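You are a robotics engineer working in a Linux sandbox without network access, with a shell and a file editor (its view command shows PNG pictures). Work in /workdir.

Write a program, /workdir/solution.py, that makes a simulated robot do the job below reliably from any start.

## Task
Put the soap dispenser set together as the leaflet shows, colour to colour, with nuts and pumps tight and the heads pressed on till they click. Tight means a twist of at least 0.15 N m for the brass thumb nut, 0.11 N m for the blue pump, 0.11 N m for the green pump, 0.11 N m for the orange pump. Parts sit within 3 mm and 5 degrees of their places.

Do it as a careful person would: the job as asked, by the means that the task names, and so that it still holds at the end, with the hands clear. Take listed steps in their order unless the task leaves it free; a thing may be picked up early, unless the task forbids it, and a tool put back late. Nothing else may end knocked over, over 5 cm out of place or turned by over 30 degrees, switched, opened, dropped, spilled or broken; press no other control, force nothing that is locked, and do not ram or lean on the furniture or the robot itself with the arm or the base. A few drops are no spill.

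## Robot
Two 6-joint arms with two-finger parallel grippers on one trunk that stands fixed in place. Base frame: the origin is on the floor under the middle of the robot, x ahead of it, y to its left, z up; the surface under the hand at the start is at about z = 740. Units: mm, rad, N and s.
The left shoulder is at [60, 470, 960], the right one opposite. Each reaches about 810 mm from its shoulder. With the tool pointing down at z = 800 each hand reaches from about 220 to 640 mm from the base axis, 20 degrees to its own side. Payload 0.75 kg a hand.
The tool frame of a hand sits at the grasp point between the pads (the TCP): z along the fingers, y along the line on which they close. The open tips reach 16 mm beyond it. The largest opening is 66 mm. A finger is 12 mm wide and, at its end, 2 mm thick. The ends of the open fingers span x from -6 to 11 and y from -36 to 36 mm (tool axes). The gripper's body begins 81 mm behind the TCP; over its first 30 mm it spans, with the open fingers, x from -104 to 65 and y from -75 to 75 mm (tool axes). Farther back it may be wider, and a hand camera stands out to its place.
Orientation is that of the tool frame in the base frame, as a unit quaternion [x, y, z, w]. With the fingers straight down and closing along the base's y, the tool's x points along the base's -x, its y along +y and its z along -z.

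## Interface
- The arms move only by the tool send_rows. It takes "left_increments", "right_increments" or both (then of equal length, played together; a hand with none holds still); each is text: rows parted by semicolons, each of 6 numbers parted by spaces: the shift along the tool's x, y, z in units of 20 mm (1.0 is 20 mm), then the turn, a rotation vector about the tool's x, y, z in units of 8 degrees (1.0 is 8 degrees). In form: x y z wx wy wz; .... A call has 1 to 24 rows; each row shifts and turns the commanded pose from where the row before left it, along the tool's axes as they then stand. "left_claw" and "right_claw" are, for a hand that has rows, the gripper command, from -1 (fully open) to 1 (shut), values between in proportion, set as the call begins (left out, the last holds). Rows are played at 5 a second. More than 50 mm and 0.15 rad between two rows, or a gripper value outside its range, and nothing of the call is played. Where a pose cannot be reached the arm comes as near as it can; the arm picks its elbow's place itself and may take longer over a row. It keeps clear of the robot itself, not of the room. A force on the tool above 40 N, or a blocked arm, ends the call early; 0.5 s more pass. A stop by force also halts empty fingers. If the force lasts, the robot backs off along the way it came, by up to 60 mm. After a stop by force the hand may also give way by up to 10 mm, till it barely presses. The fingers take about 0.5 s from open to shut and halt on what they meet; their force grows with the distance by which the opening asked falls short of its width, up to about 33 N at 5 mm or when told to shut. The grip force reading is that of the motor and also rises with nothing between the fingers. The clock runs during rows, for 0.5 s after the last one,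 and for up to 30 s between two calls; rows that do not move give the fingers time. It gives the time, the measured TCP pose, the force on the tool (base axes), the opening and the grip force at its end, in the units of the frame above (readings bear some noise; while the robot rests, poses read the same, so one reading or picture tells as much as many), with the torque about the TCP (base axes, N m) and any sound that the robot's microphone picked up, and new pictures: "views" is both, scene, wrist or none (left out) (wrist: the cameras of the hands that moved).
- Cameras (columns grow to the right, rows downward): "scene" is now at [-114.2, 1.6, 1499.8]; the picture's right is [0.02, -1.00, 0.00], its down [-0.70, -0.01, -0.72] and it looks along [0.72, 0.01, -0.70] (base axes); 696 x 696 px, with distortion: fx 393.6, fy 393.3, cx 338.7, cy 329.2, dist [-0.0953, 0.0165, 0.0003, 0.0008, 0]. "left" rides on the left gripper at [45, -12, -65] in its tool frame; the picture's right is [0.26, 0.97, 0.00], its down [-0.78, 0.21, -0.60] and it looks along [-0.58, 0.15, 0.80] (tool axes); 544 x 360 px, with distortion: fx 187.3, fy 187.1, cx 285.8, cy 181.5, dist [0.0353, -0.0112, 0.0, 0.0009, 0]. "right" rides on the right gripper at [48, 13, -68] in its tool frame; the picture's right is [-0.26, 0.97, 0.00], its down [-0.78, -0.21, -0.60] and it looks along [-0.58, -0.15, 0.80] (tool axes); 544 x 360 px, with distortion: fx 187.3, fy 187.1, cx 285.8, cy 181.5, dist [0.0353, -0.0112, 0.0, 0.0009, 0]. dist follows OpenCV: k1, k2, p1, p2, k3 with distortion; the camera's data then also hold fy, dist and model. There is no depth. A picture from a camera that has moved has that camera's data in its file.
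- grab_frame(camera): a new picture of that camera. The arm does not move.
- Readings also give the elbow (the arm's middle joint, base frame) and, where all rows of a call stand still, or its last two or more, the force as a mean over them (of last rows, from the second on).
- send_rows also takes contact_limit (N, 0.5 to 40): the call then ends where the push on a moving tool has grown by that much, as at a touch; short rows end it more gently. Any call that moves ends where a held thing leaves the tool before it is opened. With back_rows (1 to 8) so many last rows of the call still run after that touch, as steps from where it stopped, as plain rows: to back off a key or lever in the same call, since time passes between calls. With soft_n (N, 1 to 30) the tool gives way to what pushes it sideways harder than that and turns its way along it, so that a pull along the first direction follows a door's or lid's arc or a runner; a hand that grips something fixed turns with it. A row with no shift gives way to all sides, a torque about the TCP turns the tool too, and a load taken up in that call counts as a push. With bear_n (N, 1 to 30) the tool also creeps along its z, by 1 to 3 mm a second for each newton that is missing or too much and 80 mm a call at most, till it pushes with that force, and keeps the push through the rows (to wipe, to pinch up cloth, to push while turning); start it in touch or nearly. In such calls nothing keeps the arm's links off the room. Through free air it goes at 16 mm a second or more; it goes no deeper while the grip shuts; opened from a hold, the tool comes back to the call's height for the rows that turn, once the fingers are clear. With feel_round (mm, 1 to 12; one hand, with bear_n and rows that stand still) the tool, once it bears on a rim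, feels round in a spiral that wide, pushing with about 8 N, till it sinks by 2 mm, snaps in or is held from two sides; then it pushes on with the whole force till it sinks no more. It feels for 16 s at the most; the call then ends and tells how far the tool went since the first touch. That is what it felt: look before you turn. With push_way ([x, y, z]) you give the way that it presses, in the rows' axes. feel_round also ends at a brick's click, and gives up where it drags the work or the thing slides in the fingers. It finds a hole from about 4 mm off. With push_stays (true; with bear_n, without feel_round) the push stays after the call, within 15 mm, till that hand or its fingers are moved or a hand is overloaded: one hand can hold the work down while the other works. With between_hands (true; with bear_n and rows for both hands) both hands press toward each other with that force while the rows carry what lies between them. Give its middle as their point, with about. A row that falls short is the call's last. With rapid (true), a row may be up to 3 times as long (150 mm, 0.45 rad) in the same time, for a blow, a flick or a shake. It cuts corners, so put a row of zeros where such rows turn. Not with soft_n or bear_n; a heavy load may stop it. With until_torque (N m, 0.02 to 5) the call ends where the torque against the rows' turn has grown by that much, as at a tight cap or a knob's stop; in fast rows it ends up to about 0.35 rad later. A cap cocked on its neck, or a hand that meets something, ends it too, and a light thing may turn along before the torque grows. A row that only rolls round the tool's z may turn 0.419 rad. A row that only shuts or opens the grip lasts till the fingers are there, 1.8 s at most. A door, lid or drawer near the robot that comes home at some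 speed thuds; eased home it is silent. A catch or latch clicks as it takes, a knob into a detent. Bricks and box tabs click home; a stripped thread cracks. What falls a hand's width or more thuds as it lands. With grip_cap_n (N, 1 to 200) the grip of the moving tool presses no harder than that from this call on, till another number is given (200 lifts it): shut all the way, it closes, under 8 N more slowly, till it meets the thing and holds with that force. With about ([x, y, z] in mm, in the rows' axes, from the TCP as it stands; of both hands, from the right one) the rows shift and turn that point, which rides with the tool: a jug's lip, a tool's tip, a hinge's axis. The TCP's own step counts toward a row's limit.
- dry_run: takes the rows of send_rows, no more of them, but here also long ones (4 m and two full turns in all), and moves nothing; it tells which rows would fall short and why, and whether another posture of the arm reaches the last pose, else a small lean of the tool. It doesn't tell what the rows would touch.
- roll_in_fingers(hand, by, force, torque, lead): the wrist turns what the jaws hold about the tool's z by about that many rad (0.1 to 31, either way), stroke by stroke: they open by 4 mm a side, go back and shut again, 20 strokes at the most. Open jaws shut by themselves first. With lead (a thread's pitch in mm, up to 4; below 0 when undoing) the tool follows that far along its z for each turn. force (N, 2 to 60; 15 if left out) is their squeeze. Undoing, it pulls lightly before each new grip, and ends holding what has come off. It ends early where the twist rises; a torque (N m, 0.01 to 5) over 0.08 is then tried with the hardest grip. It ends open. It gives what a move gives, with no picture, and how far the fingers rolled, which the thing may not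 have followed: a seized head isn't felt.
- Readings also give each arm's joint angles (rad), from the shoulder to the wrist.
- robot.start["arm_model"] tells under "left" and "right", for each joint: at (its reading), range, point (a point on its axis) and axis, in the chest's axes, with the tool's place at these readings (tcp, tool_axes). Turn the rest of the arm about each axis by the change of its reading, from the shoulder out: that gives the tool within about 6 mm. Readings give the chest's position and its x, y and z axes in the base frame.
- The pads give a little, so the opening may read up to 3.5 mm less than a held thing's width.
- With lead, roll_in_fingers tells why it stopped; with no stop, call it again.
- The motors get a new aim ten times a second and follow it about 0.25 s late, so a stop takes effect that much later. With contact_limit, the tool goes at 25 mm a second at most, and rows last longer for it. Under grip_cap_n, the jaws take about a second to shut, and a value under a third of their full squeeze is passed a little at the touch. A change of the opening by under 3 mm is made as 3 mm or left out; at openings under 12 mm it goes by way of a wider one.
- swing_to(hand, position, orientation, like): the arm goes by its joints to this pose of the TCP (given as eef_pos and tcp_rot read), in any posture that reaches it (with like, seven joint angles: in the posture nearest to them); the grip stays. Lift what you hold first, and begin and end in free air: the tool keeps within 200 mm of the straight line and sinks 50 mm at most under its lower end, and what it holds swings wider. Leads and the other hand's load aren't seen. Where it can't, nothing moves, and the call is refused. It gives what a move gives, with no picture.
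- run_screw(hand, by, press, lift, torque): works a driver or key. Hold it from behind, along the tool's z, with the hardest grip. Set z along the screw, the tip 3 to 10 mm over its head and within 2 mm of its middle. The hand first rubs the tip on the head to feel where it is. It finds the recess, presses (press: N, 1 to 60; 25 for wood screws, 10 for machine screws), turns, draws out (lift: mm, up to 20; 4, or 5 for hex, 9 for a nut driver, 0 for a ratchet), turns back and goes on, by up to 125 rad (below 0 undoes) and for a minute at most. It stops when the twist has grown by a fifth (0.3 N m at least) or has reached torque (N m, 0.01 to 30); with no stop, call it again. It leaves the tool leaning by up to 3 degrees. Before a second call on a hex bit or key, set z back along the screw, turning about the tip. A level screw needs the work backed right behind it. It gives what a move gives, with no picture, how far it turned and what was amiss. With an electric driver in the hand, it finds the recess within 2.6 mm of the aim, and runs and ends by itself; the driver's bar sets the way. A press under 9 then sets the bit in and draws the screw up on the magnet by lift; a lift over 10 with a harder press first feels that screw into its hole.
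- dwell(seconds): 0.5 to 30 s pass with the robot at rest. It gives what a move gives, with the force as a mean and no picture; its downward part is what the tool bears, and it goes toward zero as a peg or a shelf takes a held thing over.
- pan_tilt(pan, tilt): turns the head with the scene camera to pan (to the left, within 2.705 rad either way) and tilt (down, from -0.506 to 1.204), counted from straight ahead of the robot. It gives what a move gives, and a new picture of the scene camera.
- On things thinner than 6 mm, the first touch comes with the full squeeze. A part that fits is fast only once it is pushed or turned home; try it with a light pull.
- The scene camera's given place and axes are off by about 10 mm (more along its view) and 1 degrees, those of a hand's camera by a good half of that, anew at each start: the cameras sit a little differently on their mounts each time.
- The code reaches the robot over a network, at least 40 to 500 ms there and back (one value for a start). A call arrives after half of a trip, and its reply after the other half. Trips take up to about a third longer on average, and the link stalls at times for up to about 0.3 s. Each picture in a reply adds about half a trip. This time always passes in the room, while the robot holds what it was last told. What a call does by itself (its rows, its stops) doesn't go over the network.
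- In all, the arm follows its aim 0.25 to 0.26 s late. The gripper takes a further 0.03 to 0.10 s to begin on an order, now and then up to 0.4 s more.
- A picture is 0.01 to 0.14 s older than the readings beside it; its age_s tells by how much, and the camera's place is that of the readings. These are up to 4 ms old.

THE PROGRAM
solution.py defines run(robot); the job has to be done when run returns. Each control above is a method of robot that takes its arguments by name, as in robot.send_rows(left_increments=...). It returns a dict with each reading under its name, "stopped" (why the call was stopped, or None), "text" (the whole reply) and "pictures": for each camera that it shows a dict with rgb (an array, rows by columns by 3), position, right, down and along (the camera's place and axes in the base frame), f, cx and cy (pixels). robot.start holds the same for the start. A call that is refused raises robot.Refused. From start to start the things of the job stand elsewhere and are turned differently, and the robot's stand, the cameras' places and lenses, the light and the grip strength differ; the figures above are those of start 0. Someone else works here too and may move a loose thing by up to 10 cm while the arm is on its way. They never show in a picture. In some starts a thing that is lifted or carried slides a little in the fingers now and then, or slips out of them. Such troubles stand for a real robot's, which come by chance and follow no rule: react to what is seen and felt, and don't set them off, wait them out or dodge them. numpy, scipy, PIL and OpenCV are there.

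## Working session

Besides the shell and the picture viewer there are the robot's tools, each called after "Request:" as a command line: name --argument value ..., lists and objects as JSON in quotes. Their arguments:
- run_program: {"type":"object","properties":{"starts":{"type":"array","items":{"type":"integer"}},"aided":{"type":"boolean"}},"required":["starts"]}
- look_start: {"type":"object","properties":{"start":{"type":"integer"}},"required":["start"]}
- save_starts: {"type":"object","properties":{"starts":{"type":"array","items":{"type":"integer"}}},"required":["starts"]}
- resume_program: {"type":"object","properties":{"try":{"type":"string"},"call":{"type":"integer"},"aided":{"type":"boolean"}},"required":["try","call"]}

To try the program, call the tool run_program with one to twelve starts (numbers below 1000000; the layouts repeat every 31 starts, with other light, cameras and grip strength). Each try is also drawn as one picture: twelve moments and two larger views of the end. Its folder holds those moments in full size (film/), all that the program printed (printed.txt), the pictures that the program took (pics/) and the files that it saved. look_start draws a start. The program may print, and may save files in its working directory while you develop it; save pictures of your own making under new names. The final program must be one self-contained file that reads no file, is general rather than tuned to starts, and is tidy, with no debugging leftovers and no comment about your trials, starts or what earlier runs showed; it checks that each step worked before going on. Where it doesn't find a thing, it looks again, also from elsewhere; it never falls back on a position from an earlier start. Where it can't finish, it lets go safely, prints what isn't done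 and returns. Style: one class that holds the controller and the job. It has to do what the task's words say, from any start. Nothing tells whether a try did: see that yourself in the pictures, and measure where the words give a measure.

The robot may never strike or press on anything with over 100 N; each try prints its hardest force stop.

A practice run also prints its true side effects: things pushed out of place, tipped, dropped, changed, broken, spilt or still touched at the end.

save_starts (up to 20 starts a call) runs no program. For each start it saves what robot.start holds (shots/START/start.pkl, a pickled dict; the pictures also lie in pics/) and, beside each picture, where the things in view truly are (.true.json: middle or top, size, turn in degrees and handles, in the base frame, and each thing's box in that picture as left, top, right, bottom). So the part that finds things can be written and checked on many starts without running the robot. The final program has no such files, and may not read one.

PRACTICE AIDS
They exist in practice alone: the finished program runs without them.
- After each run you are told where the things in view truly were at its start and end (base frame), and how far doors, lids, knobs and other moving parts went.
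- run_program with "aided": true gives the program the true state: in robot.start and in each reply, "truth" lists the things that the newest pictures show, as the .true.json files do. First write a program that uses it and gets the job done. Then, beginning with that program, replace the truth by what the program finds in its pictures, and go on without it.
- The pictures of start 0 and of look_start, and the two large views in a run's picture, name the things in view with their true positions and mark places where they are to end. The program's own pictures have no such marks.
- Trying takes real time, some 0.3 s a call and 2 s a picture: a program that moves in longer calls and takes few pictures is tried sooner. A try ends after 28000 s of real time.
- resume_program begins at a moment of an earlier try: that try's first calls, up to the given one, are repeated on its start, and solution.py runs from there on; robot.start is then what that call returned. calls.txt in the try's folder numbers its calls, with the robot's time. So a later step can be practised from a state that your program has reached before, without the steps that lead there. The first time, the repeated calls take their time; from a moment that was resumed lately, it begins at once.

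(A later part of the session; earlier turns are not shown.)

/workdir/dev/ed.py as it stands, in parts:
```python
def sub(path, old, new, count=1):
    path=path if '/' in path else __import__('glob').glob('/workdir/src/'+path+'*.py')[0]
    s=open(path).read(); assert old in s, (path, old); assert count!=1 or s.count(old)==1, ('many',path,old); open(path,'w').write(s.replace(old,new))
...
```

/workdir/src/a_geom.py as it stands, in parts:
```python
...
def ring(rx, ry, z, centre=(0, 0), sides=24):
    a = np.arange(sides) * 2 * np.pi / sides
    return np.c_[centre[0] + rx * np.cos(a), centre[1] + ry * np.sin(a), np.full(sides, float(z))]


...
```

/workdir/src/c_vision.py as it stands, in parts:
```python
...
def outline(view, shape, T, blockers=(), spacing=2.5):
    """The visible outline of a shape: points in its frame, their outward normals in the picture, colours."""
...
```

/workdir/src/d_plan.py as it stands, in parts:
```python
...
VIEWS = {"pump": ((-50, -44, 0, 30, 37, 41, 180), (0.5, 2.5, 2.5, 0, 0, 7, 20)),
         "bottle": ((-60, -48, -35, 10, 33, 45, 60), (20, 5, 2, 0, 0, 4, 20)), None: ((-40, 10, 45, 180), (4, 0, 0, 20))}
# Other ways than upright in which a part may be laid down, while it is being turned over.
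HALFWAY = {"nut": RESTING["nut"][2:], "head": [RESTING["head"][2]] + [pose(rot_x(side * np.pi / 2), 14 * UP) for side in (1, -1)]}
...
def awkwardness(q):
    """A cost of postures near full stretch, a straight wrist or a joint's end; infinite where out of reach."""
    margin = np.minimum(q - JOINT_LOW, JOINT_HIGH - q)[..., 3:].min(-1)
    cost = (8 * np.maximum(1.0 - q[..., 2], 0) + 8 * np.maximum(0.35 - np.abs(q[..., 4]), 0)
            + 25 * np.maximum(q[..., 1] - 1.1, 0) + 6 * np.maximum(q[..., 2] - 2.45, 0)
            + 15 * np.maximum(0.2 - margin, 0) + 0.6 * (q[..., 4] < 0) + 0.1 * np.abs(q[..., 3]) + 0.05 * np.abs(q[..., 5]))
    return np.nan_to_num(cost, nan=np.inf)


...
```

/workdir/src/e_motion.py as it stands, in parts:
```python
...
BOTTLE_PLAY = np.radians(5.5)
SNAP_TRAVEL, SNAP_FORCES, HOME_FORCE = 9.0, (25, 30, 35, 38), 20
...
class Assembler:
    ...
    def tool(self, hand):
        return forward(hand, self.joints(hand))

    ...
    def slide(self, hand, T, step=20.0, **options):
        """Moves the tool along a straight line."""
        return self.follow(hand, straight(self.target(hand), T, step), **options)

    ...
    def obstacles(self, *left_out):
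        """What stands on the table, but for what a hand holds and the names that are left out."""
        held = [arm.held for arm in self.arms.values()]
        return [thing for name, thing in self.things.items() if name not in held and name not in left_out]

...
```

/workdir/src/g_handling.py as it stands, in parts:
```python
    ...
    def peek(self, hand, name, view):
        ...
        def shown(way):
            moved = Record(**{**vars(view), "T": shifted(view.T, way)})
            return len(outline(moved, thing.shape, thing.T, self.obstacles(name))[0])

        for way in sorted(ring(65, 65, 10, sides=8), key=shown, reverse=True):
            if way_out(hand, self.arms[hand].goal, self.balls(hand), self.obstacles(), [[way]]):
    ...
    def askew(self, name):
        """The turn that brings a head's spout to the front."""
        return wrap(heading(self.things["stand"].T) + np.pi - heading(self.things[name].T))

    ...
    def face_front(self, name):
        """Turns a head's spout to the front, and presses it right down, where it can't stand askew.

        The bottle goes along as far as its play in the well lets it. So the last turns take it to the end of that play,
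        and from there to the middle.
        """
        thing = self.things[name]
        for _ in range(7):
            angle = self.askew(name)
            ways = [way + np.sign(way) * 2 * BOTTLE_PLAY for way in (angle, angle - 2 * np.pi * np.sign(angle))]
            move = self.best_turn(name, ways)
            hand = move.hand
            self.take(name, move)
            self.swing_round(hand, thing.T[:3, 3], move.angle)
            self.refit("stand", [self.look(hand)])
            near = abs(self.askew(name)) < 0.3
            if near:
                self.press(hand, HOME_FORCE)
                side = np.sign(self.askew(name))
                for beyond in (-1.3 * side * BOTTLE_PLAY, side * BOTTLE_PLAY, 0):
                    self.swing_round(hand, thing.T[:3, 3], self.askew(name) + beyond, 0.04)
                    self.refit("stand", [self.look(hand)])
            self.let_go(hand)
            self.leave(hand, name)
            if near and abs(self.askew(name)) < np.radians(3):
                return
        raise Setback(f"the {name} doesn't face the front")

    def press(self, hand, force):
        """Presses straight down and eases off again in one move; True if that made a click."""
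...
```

```bash
cd /workdir && cat dev/ed.py && cat dev/t47.py && cat dev/trace.py && cat dev/s.sh
```

```text
def sub(path, old, new, count=1):
    path=path if '/' in path else __import__('glob').glob('/workdir/src/'+path+'*.py')[0]
    s=open(path).read(); assert old in s, (path, old); assert count!=1 or s.count(old)==1, ('many',path,old); open(path,'w').write(s.replace(old,new))
def swap(path, start, end, new):
    path=path if '/' in path else __import__('glob').glob('/workdir/src/'+path+'*.py')[0]
    s=open(path).read(); a=s.index(start); b=s.index(end,a+1) if end else len(s); open(path,'w').write(s[:a]+new+s[b:])
# offline whole-job planner test with noise: t47.py SEED LAYOUT..
exec(open('/workdir/dev/w.py').read())
import time,traceback
class Fake(Assembler):
    def __init__(s,th,rng):
        s.rng=rng; s.things=th; s.arms={h:Record(held=None,grip=None,hold=None) for h in HANDS}; s.fitted=[]; s.failed=[]; s.dragged={}; s.lost=set(); s.searched=set()
        s.fast=set(); s.done=[]; s.sunk=dict.fromkeys(ORDER,0.); s.log=Log(); s.robot=Record(Refused=KeyError); s.trying=None
        g=np.r_[rng.normal(0,3),rng.normal(0,4),0]
        for n,t in th.items(): t.T=shifted(t.T,g); s.jog(n,1,.005)
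        s.homes={n:t.T for n,t in th.items()}; s.area=ConvexHull([apply(t.T,t.shape.middle)[:2] for t in s.obstacles('leaflet')]).equations
    def jog(s,n,d,a): s.things[n].T=nudged(s.things[n].T,np.r_[s.rng.normal(0,d,2),0,0,0,s.rng.normal(0,a)])
    def drag(s,name,m):
        f=s.things[name]; r=[k for k in ORDER if k not in s.fitted and rides_on(f,s.things[k])]; T=f.T
        goal=nudged(between(T,m.goal,s.rng.uniform(.75,1.05)),np.r_[s.rng.normal(0,1.5,2),0,0,0,s.rng.normal(0,.015)]); mo=goal@inverse(T)
        s.log.append('DRAG %s %s %.0f'%(name.split()[-1],(goal-T)[:2,3].round(),np.degrees(heading(mo))))
        s.place(name,goal); s.homes[name]=goal
        for k in r: s.things[k].T=mo@s.things[k].T
    def survey(s): pass
    def search(s,name): s.searched.add(name); s.lost.discard(name); s.jog(name,.7,.005)
    def free_hands(s): pass
    def park(s,h): pass
    def pick_up(s,name,m):
        s.trying=m; a=s.arms[m.hand]; a.held=name; a.grip=inverse(m.grasp); a.hold=Record(move=m)
        if m.cost>15: s.log.append('pick %s c%.0f w%d'%(name,m.cost,m.width))
    def lay_down(s,hand,m):
        a=s.arms[hand]; n=a.held; s.log.append(('lay ' if m else 'LAYBACK ')+n); m=m or a.hold.move; s.things[n].T=m.T; a.held=None; s.jog(n,3,.05)
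    def seat(s,name,m):
        s.arms[m.hand].held=None; s.fitted.append(name); s.things[name].T=m.T
        if m.cost>8: s.log.append('seat %s c%.0f'%(name,m.cost))
    def tighten(s,name):
        m=s.best_turn(name,[-LONG_STROKE]); s.fast.add(name)
        if m.cost>9: s.log.append('turn %s c%.0f t%.0f a%.0f'%(name,m.cost,180-lean(forward(m.hand,m.q)),np.degrees(m.angle)))
    def press_on(s,name): s.best_turn(name,[.2,-.2]); s.fast.add(name)
    def face_front(s,name): s.best_turn(name,[s.askew(name)+.2])
print_=print
import os
class Log(list):
    def append(s,x):
        list.append(s,x)
        if os.environ.get("V"): print_(time.strftime("%M:%S"),x,flush=True)
def one(n):
    t0=time.time(); x=Fake(getworld(n),np.random.default_rng(1000*int(sys.argv[1])+n))
    globals()['print']=lambda *a:x.log.append('!'+str(a[0]))
    try: x.work()
    except Exception: x.log.append(traceback.format_exc()[-600:])
    print_(n,'t%.0f'%(time.time()-t0),'; '.join(x.log).replace('orange','o').replace('green','g').replace('blue','b'),flush=True)
from multiprocessing import Pool
with Pool(2) as p: p.map(one,list(map(int,sys.argv[2:])),1)

import sys, pickle, time, traceback, base64, zlib
np.set_printoptions(suppress=True,linewidth=200,precision=1)
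_print=print; _tf=open('trace.txt','w')
def print(*a,**k):
    _print(*[('SETBACK %s'%x if isinstance(x,Exception) else x) for x in a],file=_tf,flush=True)
STATE=globals().get('STATE'); STOP=globals().get('STOP'); TRIES=globals().get('TRIES',1); SHOTS=globals().get('SHOTS',())
SHN={id(v):k for k,v in {**SHAPES,'leaflet':LEAFLET,'rest':REST}.items()}
SHI={**SHAPES,'leaflet':LEAFLET,'rest':REST}
LOG=[]; CTX=['']; FITS=[]
def tname(n):
    c,k=(n.split()+[''])[:2]
    return {'bottle':c+' dispenser bottle','nut':'brass thumb nut','head':c+' pump head'}.get(k,{'stand':'dispenser stand','rest':'bar rest'}.get(n,n))
def wrapfit(f,tag):
    def g(views,shape,*a,**k):
        fit=f(views,shape,*a,**k)
        if CTX[0]: FITS.append((tag,fit.share,fit.swell))
        if CTX[0] and ('all' in SHOTS or shape.kind in SHOTS or (fit.share<.4 and CTX[0]!='near')):
            v=views if tag=='grip' else views[-1]; c=Record(**vars(v)); c.layers={}; c.match=None; c.rgb=v.rgb.clip(0,255).round().astype('uint8')
            LOG.append(dict(tag=tag,ctx=CTX[0],view=c,shape=SHN.get(id(shape),'stand'),T=fit.T,share=fit.share,args=[x for x in a if isinstance(x,np.ndarray)],time=CTX[1]))
        return fit
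    return g
fit_grip=wrapfit(fit_grip,'grip'); _fit_part=fit_part
class Stop(Exception): pass
class Dev(Assembler):
    def __init__(s,robot):
        super().__init__(robot); s.truth=[]; s.t0=time.time(); s.depth=0; s.calls=0
        if STATE:
            d=pickle.loads(zlib.decompress(base64.b64decode(STATE)))
            for t in d['things'].values(): t.shape=SHI[t.shape]
            vars(s).update(d)
            for t in s.things.values(): t.T[:3,:3]=Rotation.from_matrix(t.T[:3,:3]).as_matrix()
    def p(s,*a): print('%4.0f'%s.reading['time'],' '*s.depth+str(a[0]),*a[1:],flush=True)
    def note(s,r):
        if r.get('truth'): s.truth=r['truth']
        if 'time' in r:
            ex=[l for l in r['text'].split('\n') if ('leant' in l or 'heard' in l or 'touch' in l)]
            if ex: print('     !',*ex)
            if r.get('stopped') and 'torque grew' not in r['stopped']: print('     ! %.0f STOP'%r['time'],sys._getframe(1).f_code.co_name,r['stopped'][:90],*[np.round(r[h+'_eef_pos']) for h in HANDS])
        return super().note(r)
    def true(s,name,near=None):
        c=[t for t in s.truth if t['name']==tname(name)]
        if not c: return None
        near=s.things[name].T[:3,3] if near is None else near
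        return min(c,key=lambda t:np.linalg.norm(np.array(t['centre'])-near))
    def err(s,name):
        t=s.true(name)
        if t is None: return '?'
        th=s.things[name]; sh=STAND if th.shape.kind=='stand' else th.shape
        return '%s l%.0f/%s'%(apply(th.T,(sh.low+sh.high)/2)-t['centre'],lean(th.T),t['tilt'])
    def rel(s,name):
        t,st=s.true(name),s.true('stand')
        if t is None or st is None: return '?'
        R=rot_z(np.radians(st['yaw']+90)); return '%s yaw %s tilt %s stand %s %s'%(R.T@(np.array(t['centre'])-st['centre'])+[0,-SEATS[name][0],63],t['yaw']-st['yaw'],t['tilt'],st['centre'][:2],st['yaw'])
    def checkpoint(s,tag):
        d={k:v for k,v in vars(s).items() if k not in('robot','reading','truth','t0','depth','calls')}
        d['things']={k:Record(**{**vars(t),'shape':SHN[id(t.shape)]}) for k,t in s.things.items()}
        pickle.dump(d,open('state_%07.1f_%s.pkl'%(s.reading['time'],tag.replace(' ','_')),'wb'))
    def measure_grip(s,hand,view):
        CTX[:]=['grip',s.reading['time']]; a=s.arms[hand]; g=a.grip; n=a.held; FITS.append(('',0,0))
        try: super().measure_grip(hand,view)
        finally:
            CTX[0]=''; d=to_vector(pose(None,-PAD)@a.grip@inverse(g)@pose(None,PAD))
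            s.p('grip %.2f/%.1f gap %.1f'%(*FITS[-1][1:],s.gap(hand)),'d',d[:3],np.degrees(d[3:]).round(),'err',s.err(n))
    def refit(s,name,views,*a,**k):
        global fit_part
        CTX[:]=['near' if name!=getattr(s,'subject','') and name!='stand' else 'refit',s.reading['time']]; fit_part=wrapfit(_fit_part,'part'); T=s.things[name].T
        try: ok=super().refit(name,views,*a,**k)
        finally: CTX[0]=''; fit_part=_fit_part
        if not getattr(s,'quiet',0) or not ok.seen: s.p('refit',name,'%.2f/%.1f'%FITS[-1][1:],'d',s.things[name].T[:3,3]-T[:3,3],'err',s.err(name))
        return ok
    def peck(s,hand,goal,*a):
        super().peck(hand,goal,*a); n=s.arms[hand].held
        s.p('peck',(s.tool(hand)@s.arms[hand].grip)[:3,3]-s.seat_of(n)[:3,3])
    def off_seat(s,hand):
        r=super().off_seat(hand)
        if sys._getframe(1).f_code.co_name=='lower_tube': s.p('tube',r,'aim',((s.target(hand)-s.seated(hand))@s.arms[hand].grip)[:3,3],'F',np.array(s.reading[hand+'_wrist_force']))
        return r
    def swing_round(s,hand,axis,angle,*a,**o):
        r=super().swing_round(hand,axis,angle,*a,**o)
        if 'until_torque' in o and (s.reading['stopped'] or o['until_torque']>SNUG) or not s.quiet or 0: s.p('turn %.0f/%.0f %s gap %.1f/%.0f'%(np.degrees(r),np.degrees(angle),o.get('until_torque',''),s.gap(hand),s.reading[hand+'_finger_force']),s.rel(s.subject),(s.true(s.subject.split()[0]+' bottle') or {}).get('yaw',''))
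        return r
    def attempt(s,step,*a):
        tag=step.__name__+' '+(a[0] if a and isinstance(a[0],str) else '')
        if s.things and not (s.fitted and 'keep' in tag) and not (a and a[0] in s.done): s.checkpoint(tag)
        if STOP and STOP in tag and 'keep' not in tag: raise Stop
        if TRIES==1: return step(*a)
        return super().attempt(step,*a)
    def search(s,name):
        try: super().search(name)
        except Setback as e:
            s.nf=getattr(s,'nf',0)+('to be found' in str(e))
            if s.nf>1: print(e); raise Stop
            raise
        s.p('found',name,s.err(name))
    def recover(s,*a):
        s.checkpoint('recover'); super().recover(*a)
    def survey(s):
        if not s.homes: super().survey()
    def keep_in_reach(s,name):
        if not s.fitted: super().keep_in_reach(name)
    def fit(s,name):
        if name not in s.done: super().fit(name); s.p('DONE',name,s.rel(name),'bottle',(s.true(name.split()[0]+' bottle') or {}).get('yaw',''),'real %.0f'%(time.time()-s.t0))
def mv(m): return '%s c%.0f w%d tilt%.0f e%.2f%s'%(m.hand,m.cost,m.width,180-lean(forward(m.hand,m.q)),m.q[2],' turn%.0f'%np.degrees(m.angle) if hasattr(m,'angle') else '')
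def traced(name):
    f=getattr(Dev,name)
    def g(s,*a,**k):
        s.p(name.upper(),*[x if isinstance(x,(str,int)) else mv(x) for x in a if isinstance(x,(str,int)) or hasattr(x,'cost')]); s.depth+=1
        if a and isinstance(a[0],str) and a[0] in s.things: s.subject=a[0]
        q=getattr(s,'quiet',0); s.quiet=name=='tighten'
        try: return f(s,*a,**k)
        finally: s.depth-=1; s.quiet=q
    g.__name__=name; setattr(Dev,name,g)
for n in ('peek','reach_for','seat','lower_tube','lay_down','tighten','press_on','face_front','search','make_way','recover','leave','press','drag','put_back'):
    if hasattr(Dev,n): traced(n)
def run(robot):
    x=Dev(robot)
    try: x.work()
    except Stop: pass
    except Exception: print(''.join(traceback.format_exc().splitlines(True)[-9:]))
    finally:
        _print(len(x.done),'done; real %.0f'%(time.time()-x.t0)); x.checkpoint('end'); pickle.dump(LOG[-150:],open('log.pkl','wb'))
#!/bin/bash
# s.sh RUN.. : setbacks and endings
for r in "$@"; do for d in /workdir/runs/${r}_*; do echo "== $(basename $d) done $(grep -c ' DONE' $d/trace.txt) last $(grep -E '^ *[0-9]+ ' $d/trace.txt | tail -1 | awk '{print $1}')"
awk '/^ *[0-9]+ /{t=$1} /^ *[0-9]+ +(REACH_FOR|SEAT|LAY_DOWN|TIGHTEN|PRESS_ON|DRAG|SEARCH|LEAVE)/{c=$2" "$3" "$4} /SETBACK|Error|^ +! /{print "  ",t,c,"|",substr($0,1,130)}' $d/trace.txt | grep -v 'heard: snap' | head -${N:-8}; done; done
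```

```bash
cd /workdir && cat src/f_survey* && cat src/c_wsearch*
```

```text
    # ---- finding the stand, calibrating and surveying

    def find_stand(self):
        """Finds the stand roughly with the head's camera."""
        for pan, tilt in ((0, 0.85), (0.3, 0.75), (-0.3, 0.75)):
            picture = self.note(self.robot.pan_tilt(pan=pan, tilt=tilt))["pictures"]["scene"]
            axes = np.array([picture[name] for name in ("right", "down", "along")]).T
            view = new_view(picture, pose(axes, picture["position"]), near=False)
            fit = find_plate([view], STAND, TABLE, *WORKSPACE)
            if fit.share > 0.4:
                self.things["stand"] = Record(shape=STAND, T=fit.T)
                self.things["leaflet"] = Record(shape=LEAFLET, T=find_leaflet([view], fit.T))
                return
        raise Setback("the stand is not to be seen")

    def view_stand(self, hand, count=10):
        """Views of the stand from postures that differ as much as they can, each with the stand's edges in it."""
        stand = self.things["stand"].T
        target = apply(stand, (0, -40 * MIRROR[hand], 30))
        poses = aimed_at(target, 215, range(-180, 180, 20), (5, 20, 35, 50), range(-180, 180, 45))
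        q, cost = rate(hand, poses, hand_balls(OPEN), self.obstacles(), self.floor, least=25)
        q, poses = q[cost < 3], poses[cost < 3]
        marks = np.c_[q * [5, 3, 3, 0.8, 1.5, 0.7], 3 * poses[:, :2, 2]]
        chosen = [np.argmax(np.linalg.norm(marks - marks.mean(0), axis=1))]
        while len(chosen) < count:
            chosen.append(np.argmax(np.linalg.norm(marks[:, None] - marks[chosen], axis=2).min(1)))
        views = []
        for view in self.tour(hand, q[chosen]):
            rough = max((fit_shape([view], STAND, lambda x: nudged(T, x), (12, 12, 12, 0.05, 0.05, 0.05), (9, 6, 4, 3, 2))
                         for T in plate_guesses([view], STAND, TABLE, stand[:2, 3], (70, 70))), key=lambda fit: fit.share)
            view.match = match_edges(view, STAND, rough.T, 2) if rough.share > 0.35 else None
            views.append(view)
        return views

    def tour(self, hand, stops):
        """Views from postures, the nearest one next; those that can't be got at are left out."""
        stops = list(stops)
        while stops:
            q = stops.pop(np.argmin([np.abs((q - self.arms[hand].goal) * SWEEP).sum() for q in stops]))
            try:
                self.travel(hand, q)
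            except Setback:
                continue
            yield self.look(hand)

    def calibrate(self, views):
        """Fits both arms' joint offsets and camera mounts, and the stand's pose, to views of the stand."""
        first = self.things["stand"].T
        fingers = {hand: match_fingers([view for view in views if view.hand == hand], MOUNTS[hand]) for hand in HANDS}

        def unpack(x):
            return ({hand: (x[at:at + 6], nudged(MOUNTS[hand], x[at + 6:at + 12])) for hand, at in zip(HANDS, (3, 15))},
                    nudged(first, np.r_[x[:2], 0, 0, 0, x[2]]))

        def gaps(x):
            arms, stand = unpack(x)
            return np.concatenate([edge_gaps(view.match, inverse(camera_pose(view, *arms[view.hand])) @ stand)
                                   for view in views if view.match]
                                  + [edge_gaps(fingers[hand], inverse(arms[hand][1])) for hand in HANDS])

        spread = np.r_[25, 25, 0.03, np.tile([0.018, 0.008, 0.008, 0.05, 0.03, 0.035, 6, 5, 6, 0.008, 0.008, 0.008], 2)]
        x = zero = np.zeros(len(spread))
        for tolerance, reach in ((30, 0), (8, 0), (3, 4), (1.5, 2), (1.0, 2), (0.8, 0)):
            x = robust_fit(gaps, x, zero, spread, tolerance)
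            arms, stand = unpack(x)
            for view in views if reach else ():
                view.T = camera_pose(view, *arms[view.hand])
                view.match = match_edges(view, STAND, stand, reach)
        for hand, arm in self.arms.items():
            arm.goal = arm.goal - arm.offset + arms[hand][0]
            arm.offset, arm.mount = arms[hand]
        leaflet = self.things["leaflet"]
        self.things["stand"].T, leaflet.T = stand, stand @ inverse(first) @ leaflet.T
        return min(fit_level([view for view in views if view.hand == hand], STAND, stand, reaches=(2,)).share
                   for hand in HANDS)

    def view_table(self, hand, cells, count, distances=(190, 230)):
        """Views that between them show points on the table from near by, from above and more than once."""
        sight = self.arms[hand].sight
        poses = []
        for spot in cells[np.linspace(0, len(cells) - 1, min(len(cells), 14)).astype(int)]:
            toward = np.degrees(np.arctan2(*(spot - SHOULDER[hand])[1::-1]))
            poses += [aimed_at(spot, distance, toward + np.array([0, 30, -30]), range(0, 61, 15),
                               (0, 60, -60, 120, -120, 160, -160)) for distance in distances]
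        poses = np.vstack(poses)
        q, cost = rate(hand, poses, hand_balls(OPEN), self.obstacles(), self.floor, least=25)
        able = np.argsort(cost)[:min(np.isfinite(cost).sum(), 700)]
        quality = np.zeros((len(able), len(cells)))
        tall = [thing for thing in self.obstacles() if thing.shape.high[2] > 100]
        for row, T in zip(quality, poses[able]):
            sight.T = T @ self.arms[hand].mount
            rays = sight.T[:3, 3] - cells
            distance = np.linalg.norm(rays, axis=1)
            shown = in_sight(sight, project(sight, cells), 20) & (rays @ sight.T[:3, 2] < 0)
            shown[shown] = unobstructed(sight, cells[shown], tall, 8)
            row[:] = shown * np.clip(2 - distance / 280, 0, 1) * np.minimum(1.2 * rays[:, 2] / distance, 1)
        need, stops = np.ones(len(cells)), []
        for _ in range(min(count, len(able))):
            best = np.argmax(quality @ need / (1 + 0.04 * cost[able]))
            stops.append(q[able[best]])
            need *= 1 - 0.65 * quality[best]
            quality[np.linalg.norm(poses[able, :3, 3] - poses[able[best], :3, 3], axis=1) < 30] *= 0.5
        return list(self.tour(hand, stops))

    def view_area(self, centre, reach, count):
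        """Views of a stretch of the table, each empty hand taking its own side."""
        cells = level_grid(centre, reach, TABLE + 12, 40).reshape(-1, 3)
        views = []
        for hand in [hand for hand in HANDS if not self.arms[hand].held]:
            side = cells if self.arms[OTHER[hand]].held else cells[MIRROR[hand] * cells[:, 1] < 30]
            if len(side) > len(cells) / 4:
                self.set_gap(hand, OPEN)
                views += self.view_table(hand, side, count)
        return views

    def place(self, name, T):
        """Notes where a thing is; what is fitted to the stand goes with it."""
        motion = T @ inverse(self.things[name].T)
        self.things[name].T = T
        for other in self.fitted if name == "stand" else ():
            self.things[other].T = motion @ self.things[other].T

    def locate(self, name, views, centre, reach, floors=(None,)):
        """Finds a thing in views of a stretch of the table, a part also on floors above it; False if it doesn't show."""
        shape, others = SHAPES[name], self.obstacles(name, *self.lost)
        if shape.kind in RESTING and shape is not BAR:
            fit = max(filter(None, (find_part(views, shape, others, centre, reach, floor) for floor in floors)),
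                      key=lambda fit: fit.score, default=None)
            found = fit is not None and fit.score > (0.4 if floors[0] else 0.3)
        else:
            heights = (TABLE + REST.high[2], TABLE) if shape is BAR else (TABLE,)
            fit = max((find_plate(views, shape, height, centre, reach, others) for height in heights),
                      key=lambda fit: fit.share)
            found = fit.share > (0.55 if shape is BAR else 0.35)
        if found:
            self.things.setdefault(name, Record(shape=shape, T=fit.T))
            self.place(name, fit.T)
        return found

    def is_on_seat(self, name, views):
        """Whether a part that was last seen by its seat is there still, seated or perched on the mouth."""
        if name not in ORDER or not self.homes or self.support_of(name) not in ["stand"] + self.fitted:
            return False
        thing, seat = self.things[name], self.seat_of(name)
        if np.linalg.norm((thing.T - seat)[:2, 3]) > 40:
            return False
        last, views = thing.T, best_views(views, apply(seat, thing.shape.middle), 4)
        turn = heading(inverse(seat) @ last) if thing.shape.kind == "head" else 0
        thing.T = seat @ pose(rot_z(turn), -self.sunk[name] * UP)
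        if views and self.sits(name, views):
            self.fitted += [name] * (name not in self.fitted)
            thing.T = self.upright(name)
            return True
        thing.T = last
        if name in self.fitted:
            self.fitted.remove(name)
            self.fast.discard(name)
        return bool(views) and self.refit(name, views, (5, 5, 8, 0.15, 0.15, 0.15), 0.55).seen

    def search(self, name):
        """Looks for a thing where it was last seen, then all over the table, and also on top of other things."""
        areas = [(*WORKSPACE, 11), (WORKSPACE[0], np.add(WORKSPACE[1], 40), 14)]
        if name in self.things:
            thing = self.things[name]
            areas.insert(0, (apply(thing.T, thing.shape.middle)[:2], (130, 130), 5))
        views = []
        self.floor = TABLE + SHAPES[name].high[2]
        for centre, reach, count in areas:
            views += self.view_area(centre, reach, count)
            if views and (self.is_on_seat(name, views) or self.locate(name, views, centre, reach)
                          or (count > 5 and self.locate(name, views, centre, reach, LEDGES))):
                self.lost.discard(name)
                self.searched.add(name)
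                self.floor = TABLE
                return
        raise Setback(f"the {name} is not to be found")

    def survey(self):
        """Calibrates the arms and finds all things on the table."""
        for hand in HANDS:
            self.set_gap(hand, OPEN)
            self.park(hand)
        self.find_stand()
        views = []
        for hand in HANDS:
            views += self.view_stand(hand)
        if self.calibrate(views) < 0.4:
            raise Setback("the arms and the stand don't agree")
        views += self.view_area(*WORKSPACE, 11)
        self.things["leaflet"].T = find_leaflet(views, self.things["stand"].T)
        missing = [name for name in list(SHAPES)[1:] if not self.locate(name, views, *WORKSPACE)]
        toppled = [name for name, thing in self.things.items() if lean(thing.T) > 45 and thing.shape.kind != "pump"]
        for name in missing + toppled:
            self.search(name)
        self.things["rest"] = Record(shape=REST, T=shifted(self.things["neck bar"].T, -REST.high[2] * UP))
        self.things["left nut"], self.things["right nut"] = sorted(
            (self.things["left nut"], self.things["right nut"]), key=lambda nut: -nut.T[1, 3])
        self.homes = {name: thing.T for name, thing in self.things.items()}
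        self.area = ConvexHull([apply(thing.T, thing.shape.middle)[:2] for thing in self.obstacles("leaflet")]).equations
        self.floor = TABLE

def ground(things, point):
    """The height of the table, or of a low plate on it, under a point."""
    tops = [TABLE]
    for thing in things:
        local = apply(inverse(thing.T), point)
        tops += [thing.T[2, 3] + piece.centre[2] + piece.half[2] for piece in thing.shape.pieces
                 if piece.half[:2].min() > 15 and piece.centre[2] < 20 and thing.shape.kind not in RESTING
                 and (np.abs(local - piece.centre)[:2] < piece.half[:2]).all() and piece.half[2] < 20]
    return max(tops)


def unexplained(view, colour, things, labels=True):
    """The pixels of a colour that no known thing accounts for, and the pixels that can't tell.

    The stand's labels come in all colours, so it is left out as a whole where they could mislead.
    """
    known, screened = np.zeros_like(view.hidden), np.zeros_like(view.hidden)
    for thing in things:
        if thing.shape.colour == colour or (labels and thing.shape is STAND):
            paint(known, view, thing.shape.coloured, thing.T)
        elif labels and thing.shape.high[2] > 100 and thing.shape is not LEAFLET:
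            paint(screened, view, [piece for piece in thing.shape.pieces if piece.centre[2] > 20], thing.T)
    known = cv2.dilate(known, np.ones((5, 5), np.uint8)) | view.hidden
    mask = colour_mask(view, colour) & (1 - known)
    return mask, known | (screened & (1 - mask))


def colour_spots(views, masks, height, centre, reach, blur):
    """Places on a level plane that show a colour in most of the views."""
    grid = level_grid(centre, reach, height, 3.0)
    total, seen = 0, 0.6
    for view, (mask, known) in zip(views, masks):
        image, weight = from_above(view, np.dstack([mask, 1 - known]).astype(np.float32), grid)
        total, seen = total + weight * image[..., 0], seen + weight * image[..., 1]
    score = cv2.GaussianBlur(total / seen, (0, 0), blur / 3)
    return [grid[i, j] for i, j in peaks(score, 4, 8) if score[i, j] > max(0.06, 0.2 * score.max())]


def overlap(view, mask, known, shape, T):
    """How well a pose's coloured outline covers the pixels near it, and the shift that would centre it on them."""
    middle = apply(T, shape.middle)
    scale = view.K[0, 0] / apply(inverse(view.T), middle)[2]
    pixel, half = project(view, middle), int(scale * (shape.coloured[0].radius + 22)) + 3
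    corner, most = np.maximum(pixel.astype(int) - half, 0), scale * (18 if shape.kind == "bottle" else 7)
    window = np.s_[corner[1]:int(pixel[1]) + half, corner[0]:int(pixel[0]) + half]
    seen, free = mask[window], 1 - known[window]
    drawn = paint(np.zeros_like(seen), view, shape.coloured, T, origin=corner)
    if not seen.any() or not (drawn & free).any():
        return 0.0, np.zeros(3)
    shift = np.mean(np.nonzero(seen), 1) - np.mean(np.nonzero(drawn & free), 1)
    shift = np.clip(shift, -most, most)
    drawn = np.roll(drawn, shift.round().astype(int), (0, 1)) & free
    moved = on_level(view, pixel + shift[::-1], middle[2])
    return (drawn & seen).sum() / (drawn | seen).sum(), np.zeros(3) if moved is None else moved - middle


def tube_contrast(views, poses):
    """For each pose of a pump, how much brighter the views are along its tube than beside it."""
    line = np.array([(0, y, z) for y in (0, 6, -6) for z in range(-95, -20, 5)])
    points = np.array([apply(T, line) for T in poses])
    ridges = []
    for view in views:
        pixels = project(view, points)
        tube, left, right = np.split(sample(layer(view, "white"), pixels), 3, 1)
        ridges.append(np.clip((tube - np.maximum(left, right)) / 20, 0, 1) * in_sight(view, pixels[:, :tube.shape[1]]))
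    return np.mean(ridges, (0, 2))


def fit_part(views, shape, T, spread=None, **options):
    """Fits the whole pose of a part, turning it about its middle; without a spread it rests on something."""
    spread = spread or ((4, 4, 3, 0.06, 0.06, 0.2) if shape.kind == "pump" else (4, 4, 0.8, 0.008, 0.008, 0.2))
    middle = pose(None, shape.middle)
    return fit_shape(views, shape, lambda x: nudged(T @ middle, x) @ inverse(middle), spread, **options)


def fit_grip(view, shape, tool, grip, swell, blockers):
    """Fits a held part near the grip that it had; the fit says if it has turned or slid since.

    A part slides mostly up or down. The first fit of a grip, which has no swell yet, allows for more of a turn,
    since the fingers right the part; of those that lie flat on the table only pumps and heads move much in that.
    """
    def fit_from(guess, shifts, turn, reaches=(12, 8, 5, 3, 2)):
        pads, start = tool @ pose(None, PAD), inverse(pose(None, PAD)) @ grip
        fit = fit_shape([view], shape, lambda x: shifted(pads @ to_pose(np.r_[0, 0, 0, x[3:]] + guess) @ start, x[:3]),
                        np.r_[shifts, [turn] * 3], reaches, blockers, swell or (0.0, 0.8))
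        fit.slid = turn > 0.05
        return fit

    steady = fit_from(np.zeros(6), (1, 1, 1), 0.01 if swell else 0.025, (8, 5, 3, 2))
    if not swell and shape.kind not in ("pump", "head") and steady.share > 0.45:
        return steady
    guesses = [np.zeros(6)]
    moved = np.linalg.norm(steady.x[:3]) > 2.5 or np.linalg.norm(steady.x[3:]) > 0.07
    if (moved or steady.share < 0.55) and shape is not BAR:
        guesses += [size * way for way in np.diag([5, 0, 5, 0.2, 0, 0.2]) if way.any() for size in (1, -1, 2, -2)]
        guesses += [turn * np.eye(6)[4] for turn in np.arange(-0.6, 0.61, 0.075)]
    if steady.share < 0.3 and shape is not BAR:
        guesses += [(x, 0, z, 0, turn, 0) for x, z in ((0, 0), (6, 0), (-6, 0), (0, 6)) for turn in np.arange(-1.2, 1.21, 0.15)]
    fits = [fit_from(guess, (2.5, 2.5, 5) if swell else (4, 4, 3), 0.1) for guess in guesses]
    best = max(fits, key=lambda fit: fit.share + 0.05 * (fit is fits[0]))
    margin = {"bottle": 0.25, "bar": 0.15}.get(shape.kind, 0.1)
    return best if best.share > steady.share + margin else fits[0] if moved else steady


def part_guesses(views, masks, shape, rest, spot, floor):
    """The headings that best explain the colour at a spot, for a part that rests in a given way."""
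    upright = abs(rest[2, 2]) > 0.99
    span = {"nut": 1, "bottle": 180}.get(shape.kind, 360) if upright else 360
    poses = [pose(rot_z(turn)) @ rest for turn in np.radians(np.arange(0, span, 4 if shape.kind == "pump" else 20))]
    poses = [shifted(T, np.r_[(spot - apply(T, shape.middle))[:2], floor]) for T in poses]
    bonus = tube_contrast(views, poses) if shape.kind == "pump" else np.zeros(len(poses))
    guesses = []
    for k in np.argsort(-bonus)[:18]:
        covers, shifts = zip(*(overlap(view, *mask, shape, poses[k]) for view, mask in zip(views, masks)))
        guesses.append((np.mean(covers) + bonus[k], shifted(poses[k], np.average(shifts, 0, np.add(covers, 0.01)))))
    guesses.sort(key=lambda guess: -guess[0])
    rivals = [guess for guess in guesses if np.linalg.norm(to_vector(inverse(guess[1]) @ guesses[0][1])[3:]) > 0.5]
    return [T for score, T in guesses[:1] + rivals[:1] if score > max(0.15, guesses[0][0] - 0.1)]


def views_of_spot(views, masks, spot, things, count=5):
    """The nearest views that show colour at a spot, with their masks; those with a clear sight come first."""
    around = spot + ring(4, 4, 0, sides=6)
    ranks = {}
    for k, view in enumerate(views):
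        pixels = project(view, around)
        if (spot - view.T[:3, 3]) @ view.T[:3, 2] > 10 and (in_sight(view, pixels) * sample(masks[k][0], pixels, 0)).any():
            wide = spot + ring(18, 18, 0, sides=6)
            clear = (in_sight(view, project(view, wide)) & unobstructed(view, wide, things)).mean()
            ranks[k] = np.linalg.norm(view.T[:3, 3] - spot) * (2 - clear)
    chosen = [k for k in sorted(ranks, key=ranks.get)[:count] if ranks[k] < 2.5 * min(ranks.values())]
    return [views[k] for k in chosen], [masks[k] for k in chosen]


def find_part(views, shape, things, centre, reach, floor=None):
    """The best fit of a part that is none of the known things, scored from 0 to 1; None if no colour shows.

    With a floor, the part lies on something of about that height, perhaps at a slant, and not on the table.
    """
    masks = [unexplained(view, shape.colour, things, labels=not floor) for view in views]
    levels = ((70, 6), (25, 6), (35, 20)) if shape.kind == "bottle" else ((15, 6),)
    spread = (4, 4, 6, 0.15, 0.15, 0.2) if floor else None
    fits = []
    for spot in [spot for height, blur in levels
                 for spot in colour_spots(views, masks, (floor or TABLE) + height, centre, reach, blur)]:
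        near, near_masks = views_of_spot(views, masks, spot, things)
        for way, rest in enumerate(RESTING[shape.kind] if near else ()):
            for T in part_guesses(near, near_masks, shape, rest, spot, floor or ground(things, spot)):
                fit = fit_part(near, shape, T, spread, reaches=(5, 3, 2), blockers=things)
                if shape.kind == "bottle" and fit.share > 0.25:
                    fit = max(fit, fit_part(near, shape, fit.T, spread, reaches=(14, 10, 7, 5, 3, 2), blockers=things),
                              key=lambda fit: fit.share)
                fit.cover = np.mean([overlap(view, *mask, shape, fit.T)[0] for view, mask in zip(near, near_masks)])
                fit.score = fit.share * np.sqrt(fit.cover) * (0.85 if way else 1.0)
                fits.append(fit)
    return max(fits, key=lambda fit: fit.score, default=None)
```

```bash
cd /workdir && cp -r src bak/src_ctx13 && python - <<'E'
exec(open('dev/ed.py').read())
sub('d','''    cost = (8 * np.maximum(1.0 - q[..., 2], 0) + 8 * np.maximum(0.35 - np.abs(q[..., 4]), 0)
            + 25 * np.maximum(q[..., 1] - 1.1, 0) + 6 * np.maximum(q[..., 2] - 2.45, 0)
''','''    cost = (8 * np.maximum(1.0 - q[..., 2], 0) + 60 * np.maximum(0.6 - q[..., 2], 0) + 6 * np.maximum(q[..., 2] - 2.45, 0)
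            + 25 * np.maximum(q[..., 1] - 1.1, 0) + 8 * np.maximum(0.35 - np.abs(q[..., 4]), 0)
''')
sub('d','''         "bottle": ((-60, -48, -35, 10, 33, 45, 60), (20, 5, 2, 0, 0, 4, 20)), None: ((-40, 10, 45, 180), (4, 0, 0, 20))}''',
'''         "bottle": ((-60, -48, -35, 10, 33, 45, 60), (20, 5, 2, 0, 0, 4, 20)),
         "bar": ((-45, 0, 28, 45), (2, 0, 0, 4)), None: ((-40, 10, 45, 180), (4, 0, 0, 20))}''')
sub('g','''            return len(outline(moved, thing.shape, thing.T, self.obstacles(name))[0])

        for way in sorted(ring(65, 65, 10, sides=8), key=shown, reverse=True):''','''            return len(outline(moved, thing.shape, thing.T, self.obstacles(name))[0]) / (np.linalg.norm(way) + 100)

        for way in sorted((way for far in (65, 100) for way in ring(far, far, 10, sides=8)), key=shown, reverse=True):''')
sub('g','''                self.press(hand, HOME_FORCE)
                side = np.sign(self.askew(name))
                for beyond in (-1.3 * side * BOTTLE_PLAY, side * BOTTLE_PLAY, 0):''','''                self.press(hand, HOME_FORCE)
                self.slide(hand, self.tool(hand))
                side = np.sign(self.askew(name))
                for beyond in (-2.5 * side * BOTTLE_PLAY, side * BOTTLE_PLAY, 0):''')
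E
grep -n "FACE_FRONT" -A22 runs/065_start156/trace.txt | tail -60
```

```text
340-2080  turn -4/-4  gap 24.4/34 [-11.1  -1.6 153. ] yaw 8.0 tilt 1 stand [466.0, 102.0] -88.0 -84.0
341-2081  grip 0.75/-0.3 gap 24.4 d [-0.1  0.   0.1] [ 0. -0. -0.] err [1.8 3.9 0.3] l1/1
342-2081  refit stand 0.50/-0.0 d [ 0.   0.2 -0.8] err [1.5 2.9 0.8] l0/0
343-2084  turn -13/-13  gap 24.4/33 [-10.    0.4 154. ] yaw -5.0 tilt 1 stand [466.0, 102.0] -88.0 -87.0
344-2085  grip 0.73/-0.3 gap 24.4 d [ 0.  -0.   0.1] [-0.  0.  0.] err [ 2.3  3.6 -0.2] l1/1
345-2085  refit stand 0.57/-0.1 d [ 0.1 -0.2  0.7] err [1.6 2.7 1.4] l0/0
346-2086  turn 5/5  gap 24.4/33 [-10.1  -1.6 154. ] yaw -1.0 tilt 1 stand [466.0, 102.0] -88.0 -83.0
347-2087  grip 0.71/-0.3 gap 24.4 d [-0.   0.  -0.1] [-0. -0. -0.] err [ 2.7  3.6 -0.2] l1/1
348-2087  refit stand 0.49/-0.5 d [ 0.1 -0.  -0.4] err [1.7 2.7 1. ] l0/0
349-2092  LEAVE left blue head
350-2096   refit stand 0.72/-0.4 d [-0.4  0.2  0.9] err [1.6 2.7 1.9] l1/0
351-2096   refit blue head 0.76/-0.0 d [-2.3  0.5 -1.7] err [1.4 3.1 0.4] l1/1
--
388:2234 FACE_FRONT green head
389-2234  REACH_FOR green head left c2 w26 tilt10 e1.09 turn-13
390-2238   refit stand 0.56/0.1 d [0.1 0.  0.1] err [2.7 2.9 1.5] l0/0
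391-2238   refit green head 0.70/-0.1 d [ 0.5  0.2 -1.8] err [ 4.6  3.8 -1.1] l0/3
392-2241   refit stand 0.57/-0.1 d [-0.1 -0.2  0.2] err [2.7 2.7 1.7] l0/0
393-2241   refit green head 0.78/-0.1 d [-0.2  0.   0.4] err [ 4.6  3.7 -0.5] l0/3
394-2247  grip 0.79/-0.2 gap 24.4 d [-0.1  0.6 -1.1] [-0. -1. -0.] err [4.6 3.4 0.6] l1/2
395-2248  turn -13/-13  gap 24.4/33 [-11.    1.4 154. ] yaw -10.0 tilt 2 stand [466.0, 102.0] -88.0 -93.0
396-2249  grip 0.79/-0.1 gap 24.4 d [0.  0.  0.1] [ 0.  0. -0.] err [4.3 2.9 0.6] l1/2
397-2249  refit stand 0.52/-0.3 d [-0.  -0.2  0.5] err [2.8 2.4 2.2] l0/0
398-2249  PRESS left 20
399-2254  turn 3/3  gap 24.4/33 [-10.   -0.7 154. ] yaw -7.0 tilt 2 stand [466.0, 102.0] -88.0 -91.0
400-2255  grip 0.77/-0.1 gap 24.4 d [-0.1  0.1 -0. ] [0. 0. 0.] err [4.4 3.5 0.4] l1/2
401-2255  refit stand 0.48/0.3 d [ 0.5 -0.5 -0.4] err [3.3 1.8 1.8] l0/0
402-2260  turn 13/13  gap 24.4/33 [-10.1  -2.6 154. ] yaw 5.0 tilt 2 stand [466.0, 102.0] -88.0 -83.0
403-2261  grip 0.81/-0.2 gap 24.4 d [ 0.1 -0.  -0.1] [ 0. -0.  0.] err [4.3 3.3 0.5] l1/2
404-2261  refit stand 0.30/0.1 d [ 1.   0.4 -0.5] err [3.9 2.1 1.3] l0/0
405-2265  turn -5/-5  gap 24.4/33 [-11.   -0.6 154. ] yaw 1.0 tilt 2 stand [466.0, 102.0] -88.0 -87.0
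406-2266  grip 0.78/-0.2 gap 24.4 d [-0.1 -0.   0.1] [-0.  0.  0.] err [5.1 3.8 0.4] l1/2
407-2266  refit stand 0.38/0.7 d [-0.9  0.4  0.8] err [3.3 2.7 2. ] l0/0
408-2272  LEAVE left green head
409-2276   refit stand 0.51/-0.8 d [-0.1 -0.1 -0.5] err [3.  2.7 1.6] l0/0
410-2276   refit green head 0.72/0.2 d [ 0.4  0.3 -3. ] err [ 5.2  3.2 -2.8] l1/1
--
433:2324 FACE_FRONT orange head
434-2324  REACH_FOR orange head left c3 w26 tilt30 e0.99 turn-11
435-2334   refit stand 0.60/0.3 d [ 3.1 -0.8  0.8] err [4.2 2.8 1.3] l0/0
436-2334   refit orange head 0.78/0.4 d [ 1.   1.5 -0.2] err [4.  2.9 0.3] l0/0
437-2336   refit stand 0.64/0.3 d [-0.2 -0.1  0.3] err [4.1 2.8 1.6] l0/0
438-2336   refit orange head 0.81/0.3 d [ 0.1 -0.1  0.3] err [4.  2.8 1. ] l0/0
439-2344  grip 0.77/0.5 gap 24.4 d [ 0.4  0.2 -0.4] [-1. -1.  0.] err [3.9 2.7 1.1] l1/1
440-2345  turn -11/-11  gap 24.4/32 [-10.9   2.3 155. ] yaw -10.0 tilt 1 stand [466.0, 102.0] -88.0 -94.0
441-2346  grip 0.78/0.4 gap 24.4 d [ 0.1  0.  -0.2] [-0. -0.  0.] err [4.  2.9 1.2] l2/1
442-2346  refit stand 0.79/-0.1 d [-0.3 -0.   0.4] err [4.1 2.8 2. ] l0/0
443-2346  PRESS left 20
444-2351  turn 3/3  gap 24.4/33 [-10.9   3.3 154. ] yaw -7.0 tilt 1 stand [466.0, 102.0] -88.0 -90.0
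445-2352  grip 0.80/0.4 gap 24.4 d [ 0. -0. -0.] [ 0. -0. -0.] err [4.1 2.2 1. ] l2/1
446-2352  refit stand 0.79/0.3 d [-0.4 -1.4 -1.4] err [3.8 1.3 0.7] l0/0
447-2354  turn 13/13  gap 24.4/33 [-11.   -0.7 154. ] yaw 5.0 tilt 1 stand [466.0, 102.0] -88.0 -82.0
448-2355  grip 0.80/0.4 gap 24.4 d [ 0.1 -0.  -0.1] [-0. -0.  0.] err [3.3 3.  1.3] l2/1
449-2355  refit stand 0.82/0.1 d [-0.   1.6  1.5] err [3.8 3.  2.1] l1/0
450-2357  turn -5/-5  gap 24.4/33 [-12.9   1.4 154. ] yaw 1.0 tilt 1 stand [466.0, 102.0] -88.0 -87.0
451-2358  grip 0.75/0.5 gap 24.4 d [-0.1 -0.   0.2] [ 0.  0. -0.] err [4.1 2.3 0.8] l2/1
452-2358  refit stand 0.82/-0.0 d [-0.1 -0.6 -0.3] err [3.7 2.3 1.8] l1/0
453-2361  LEAVE left orange head
454-2365   refit stand 0.70/0.4 d [ 1.1  1.1 -0.6] err [4.3 3.4 1.2] l0/0
455-2365   refit orange head 0.77/0.3 d [ 2.1 -0.9 -0.1] err [4.7 3.8 0.6] l1/1
```

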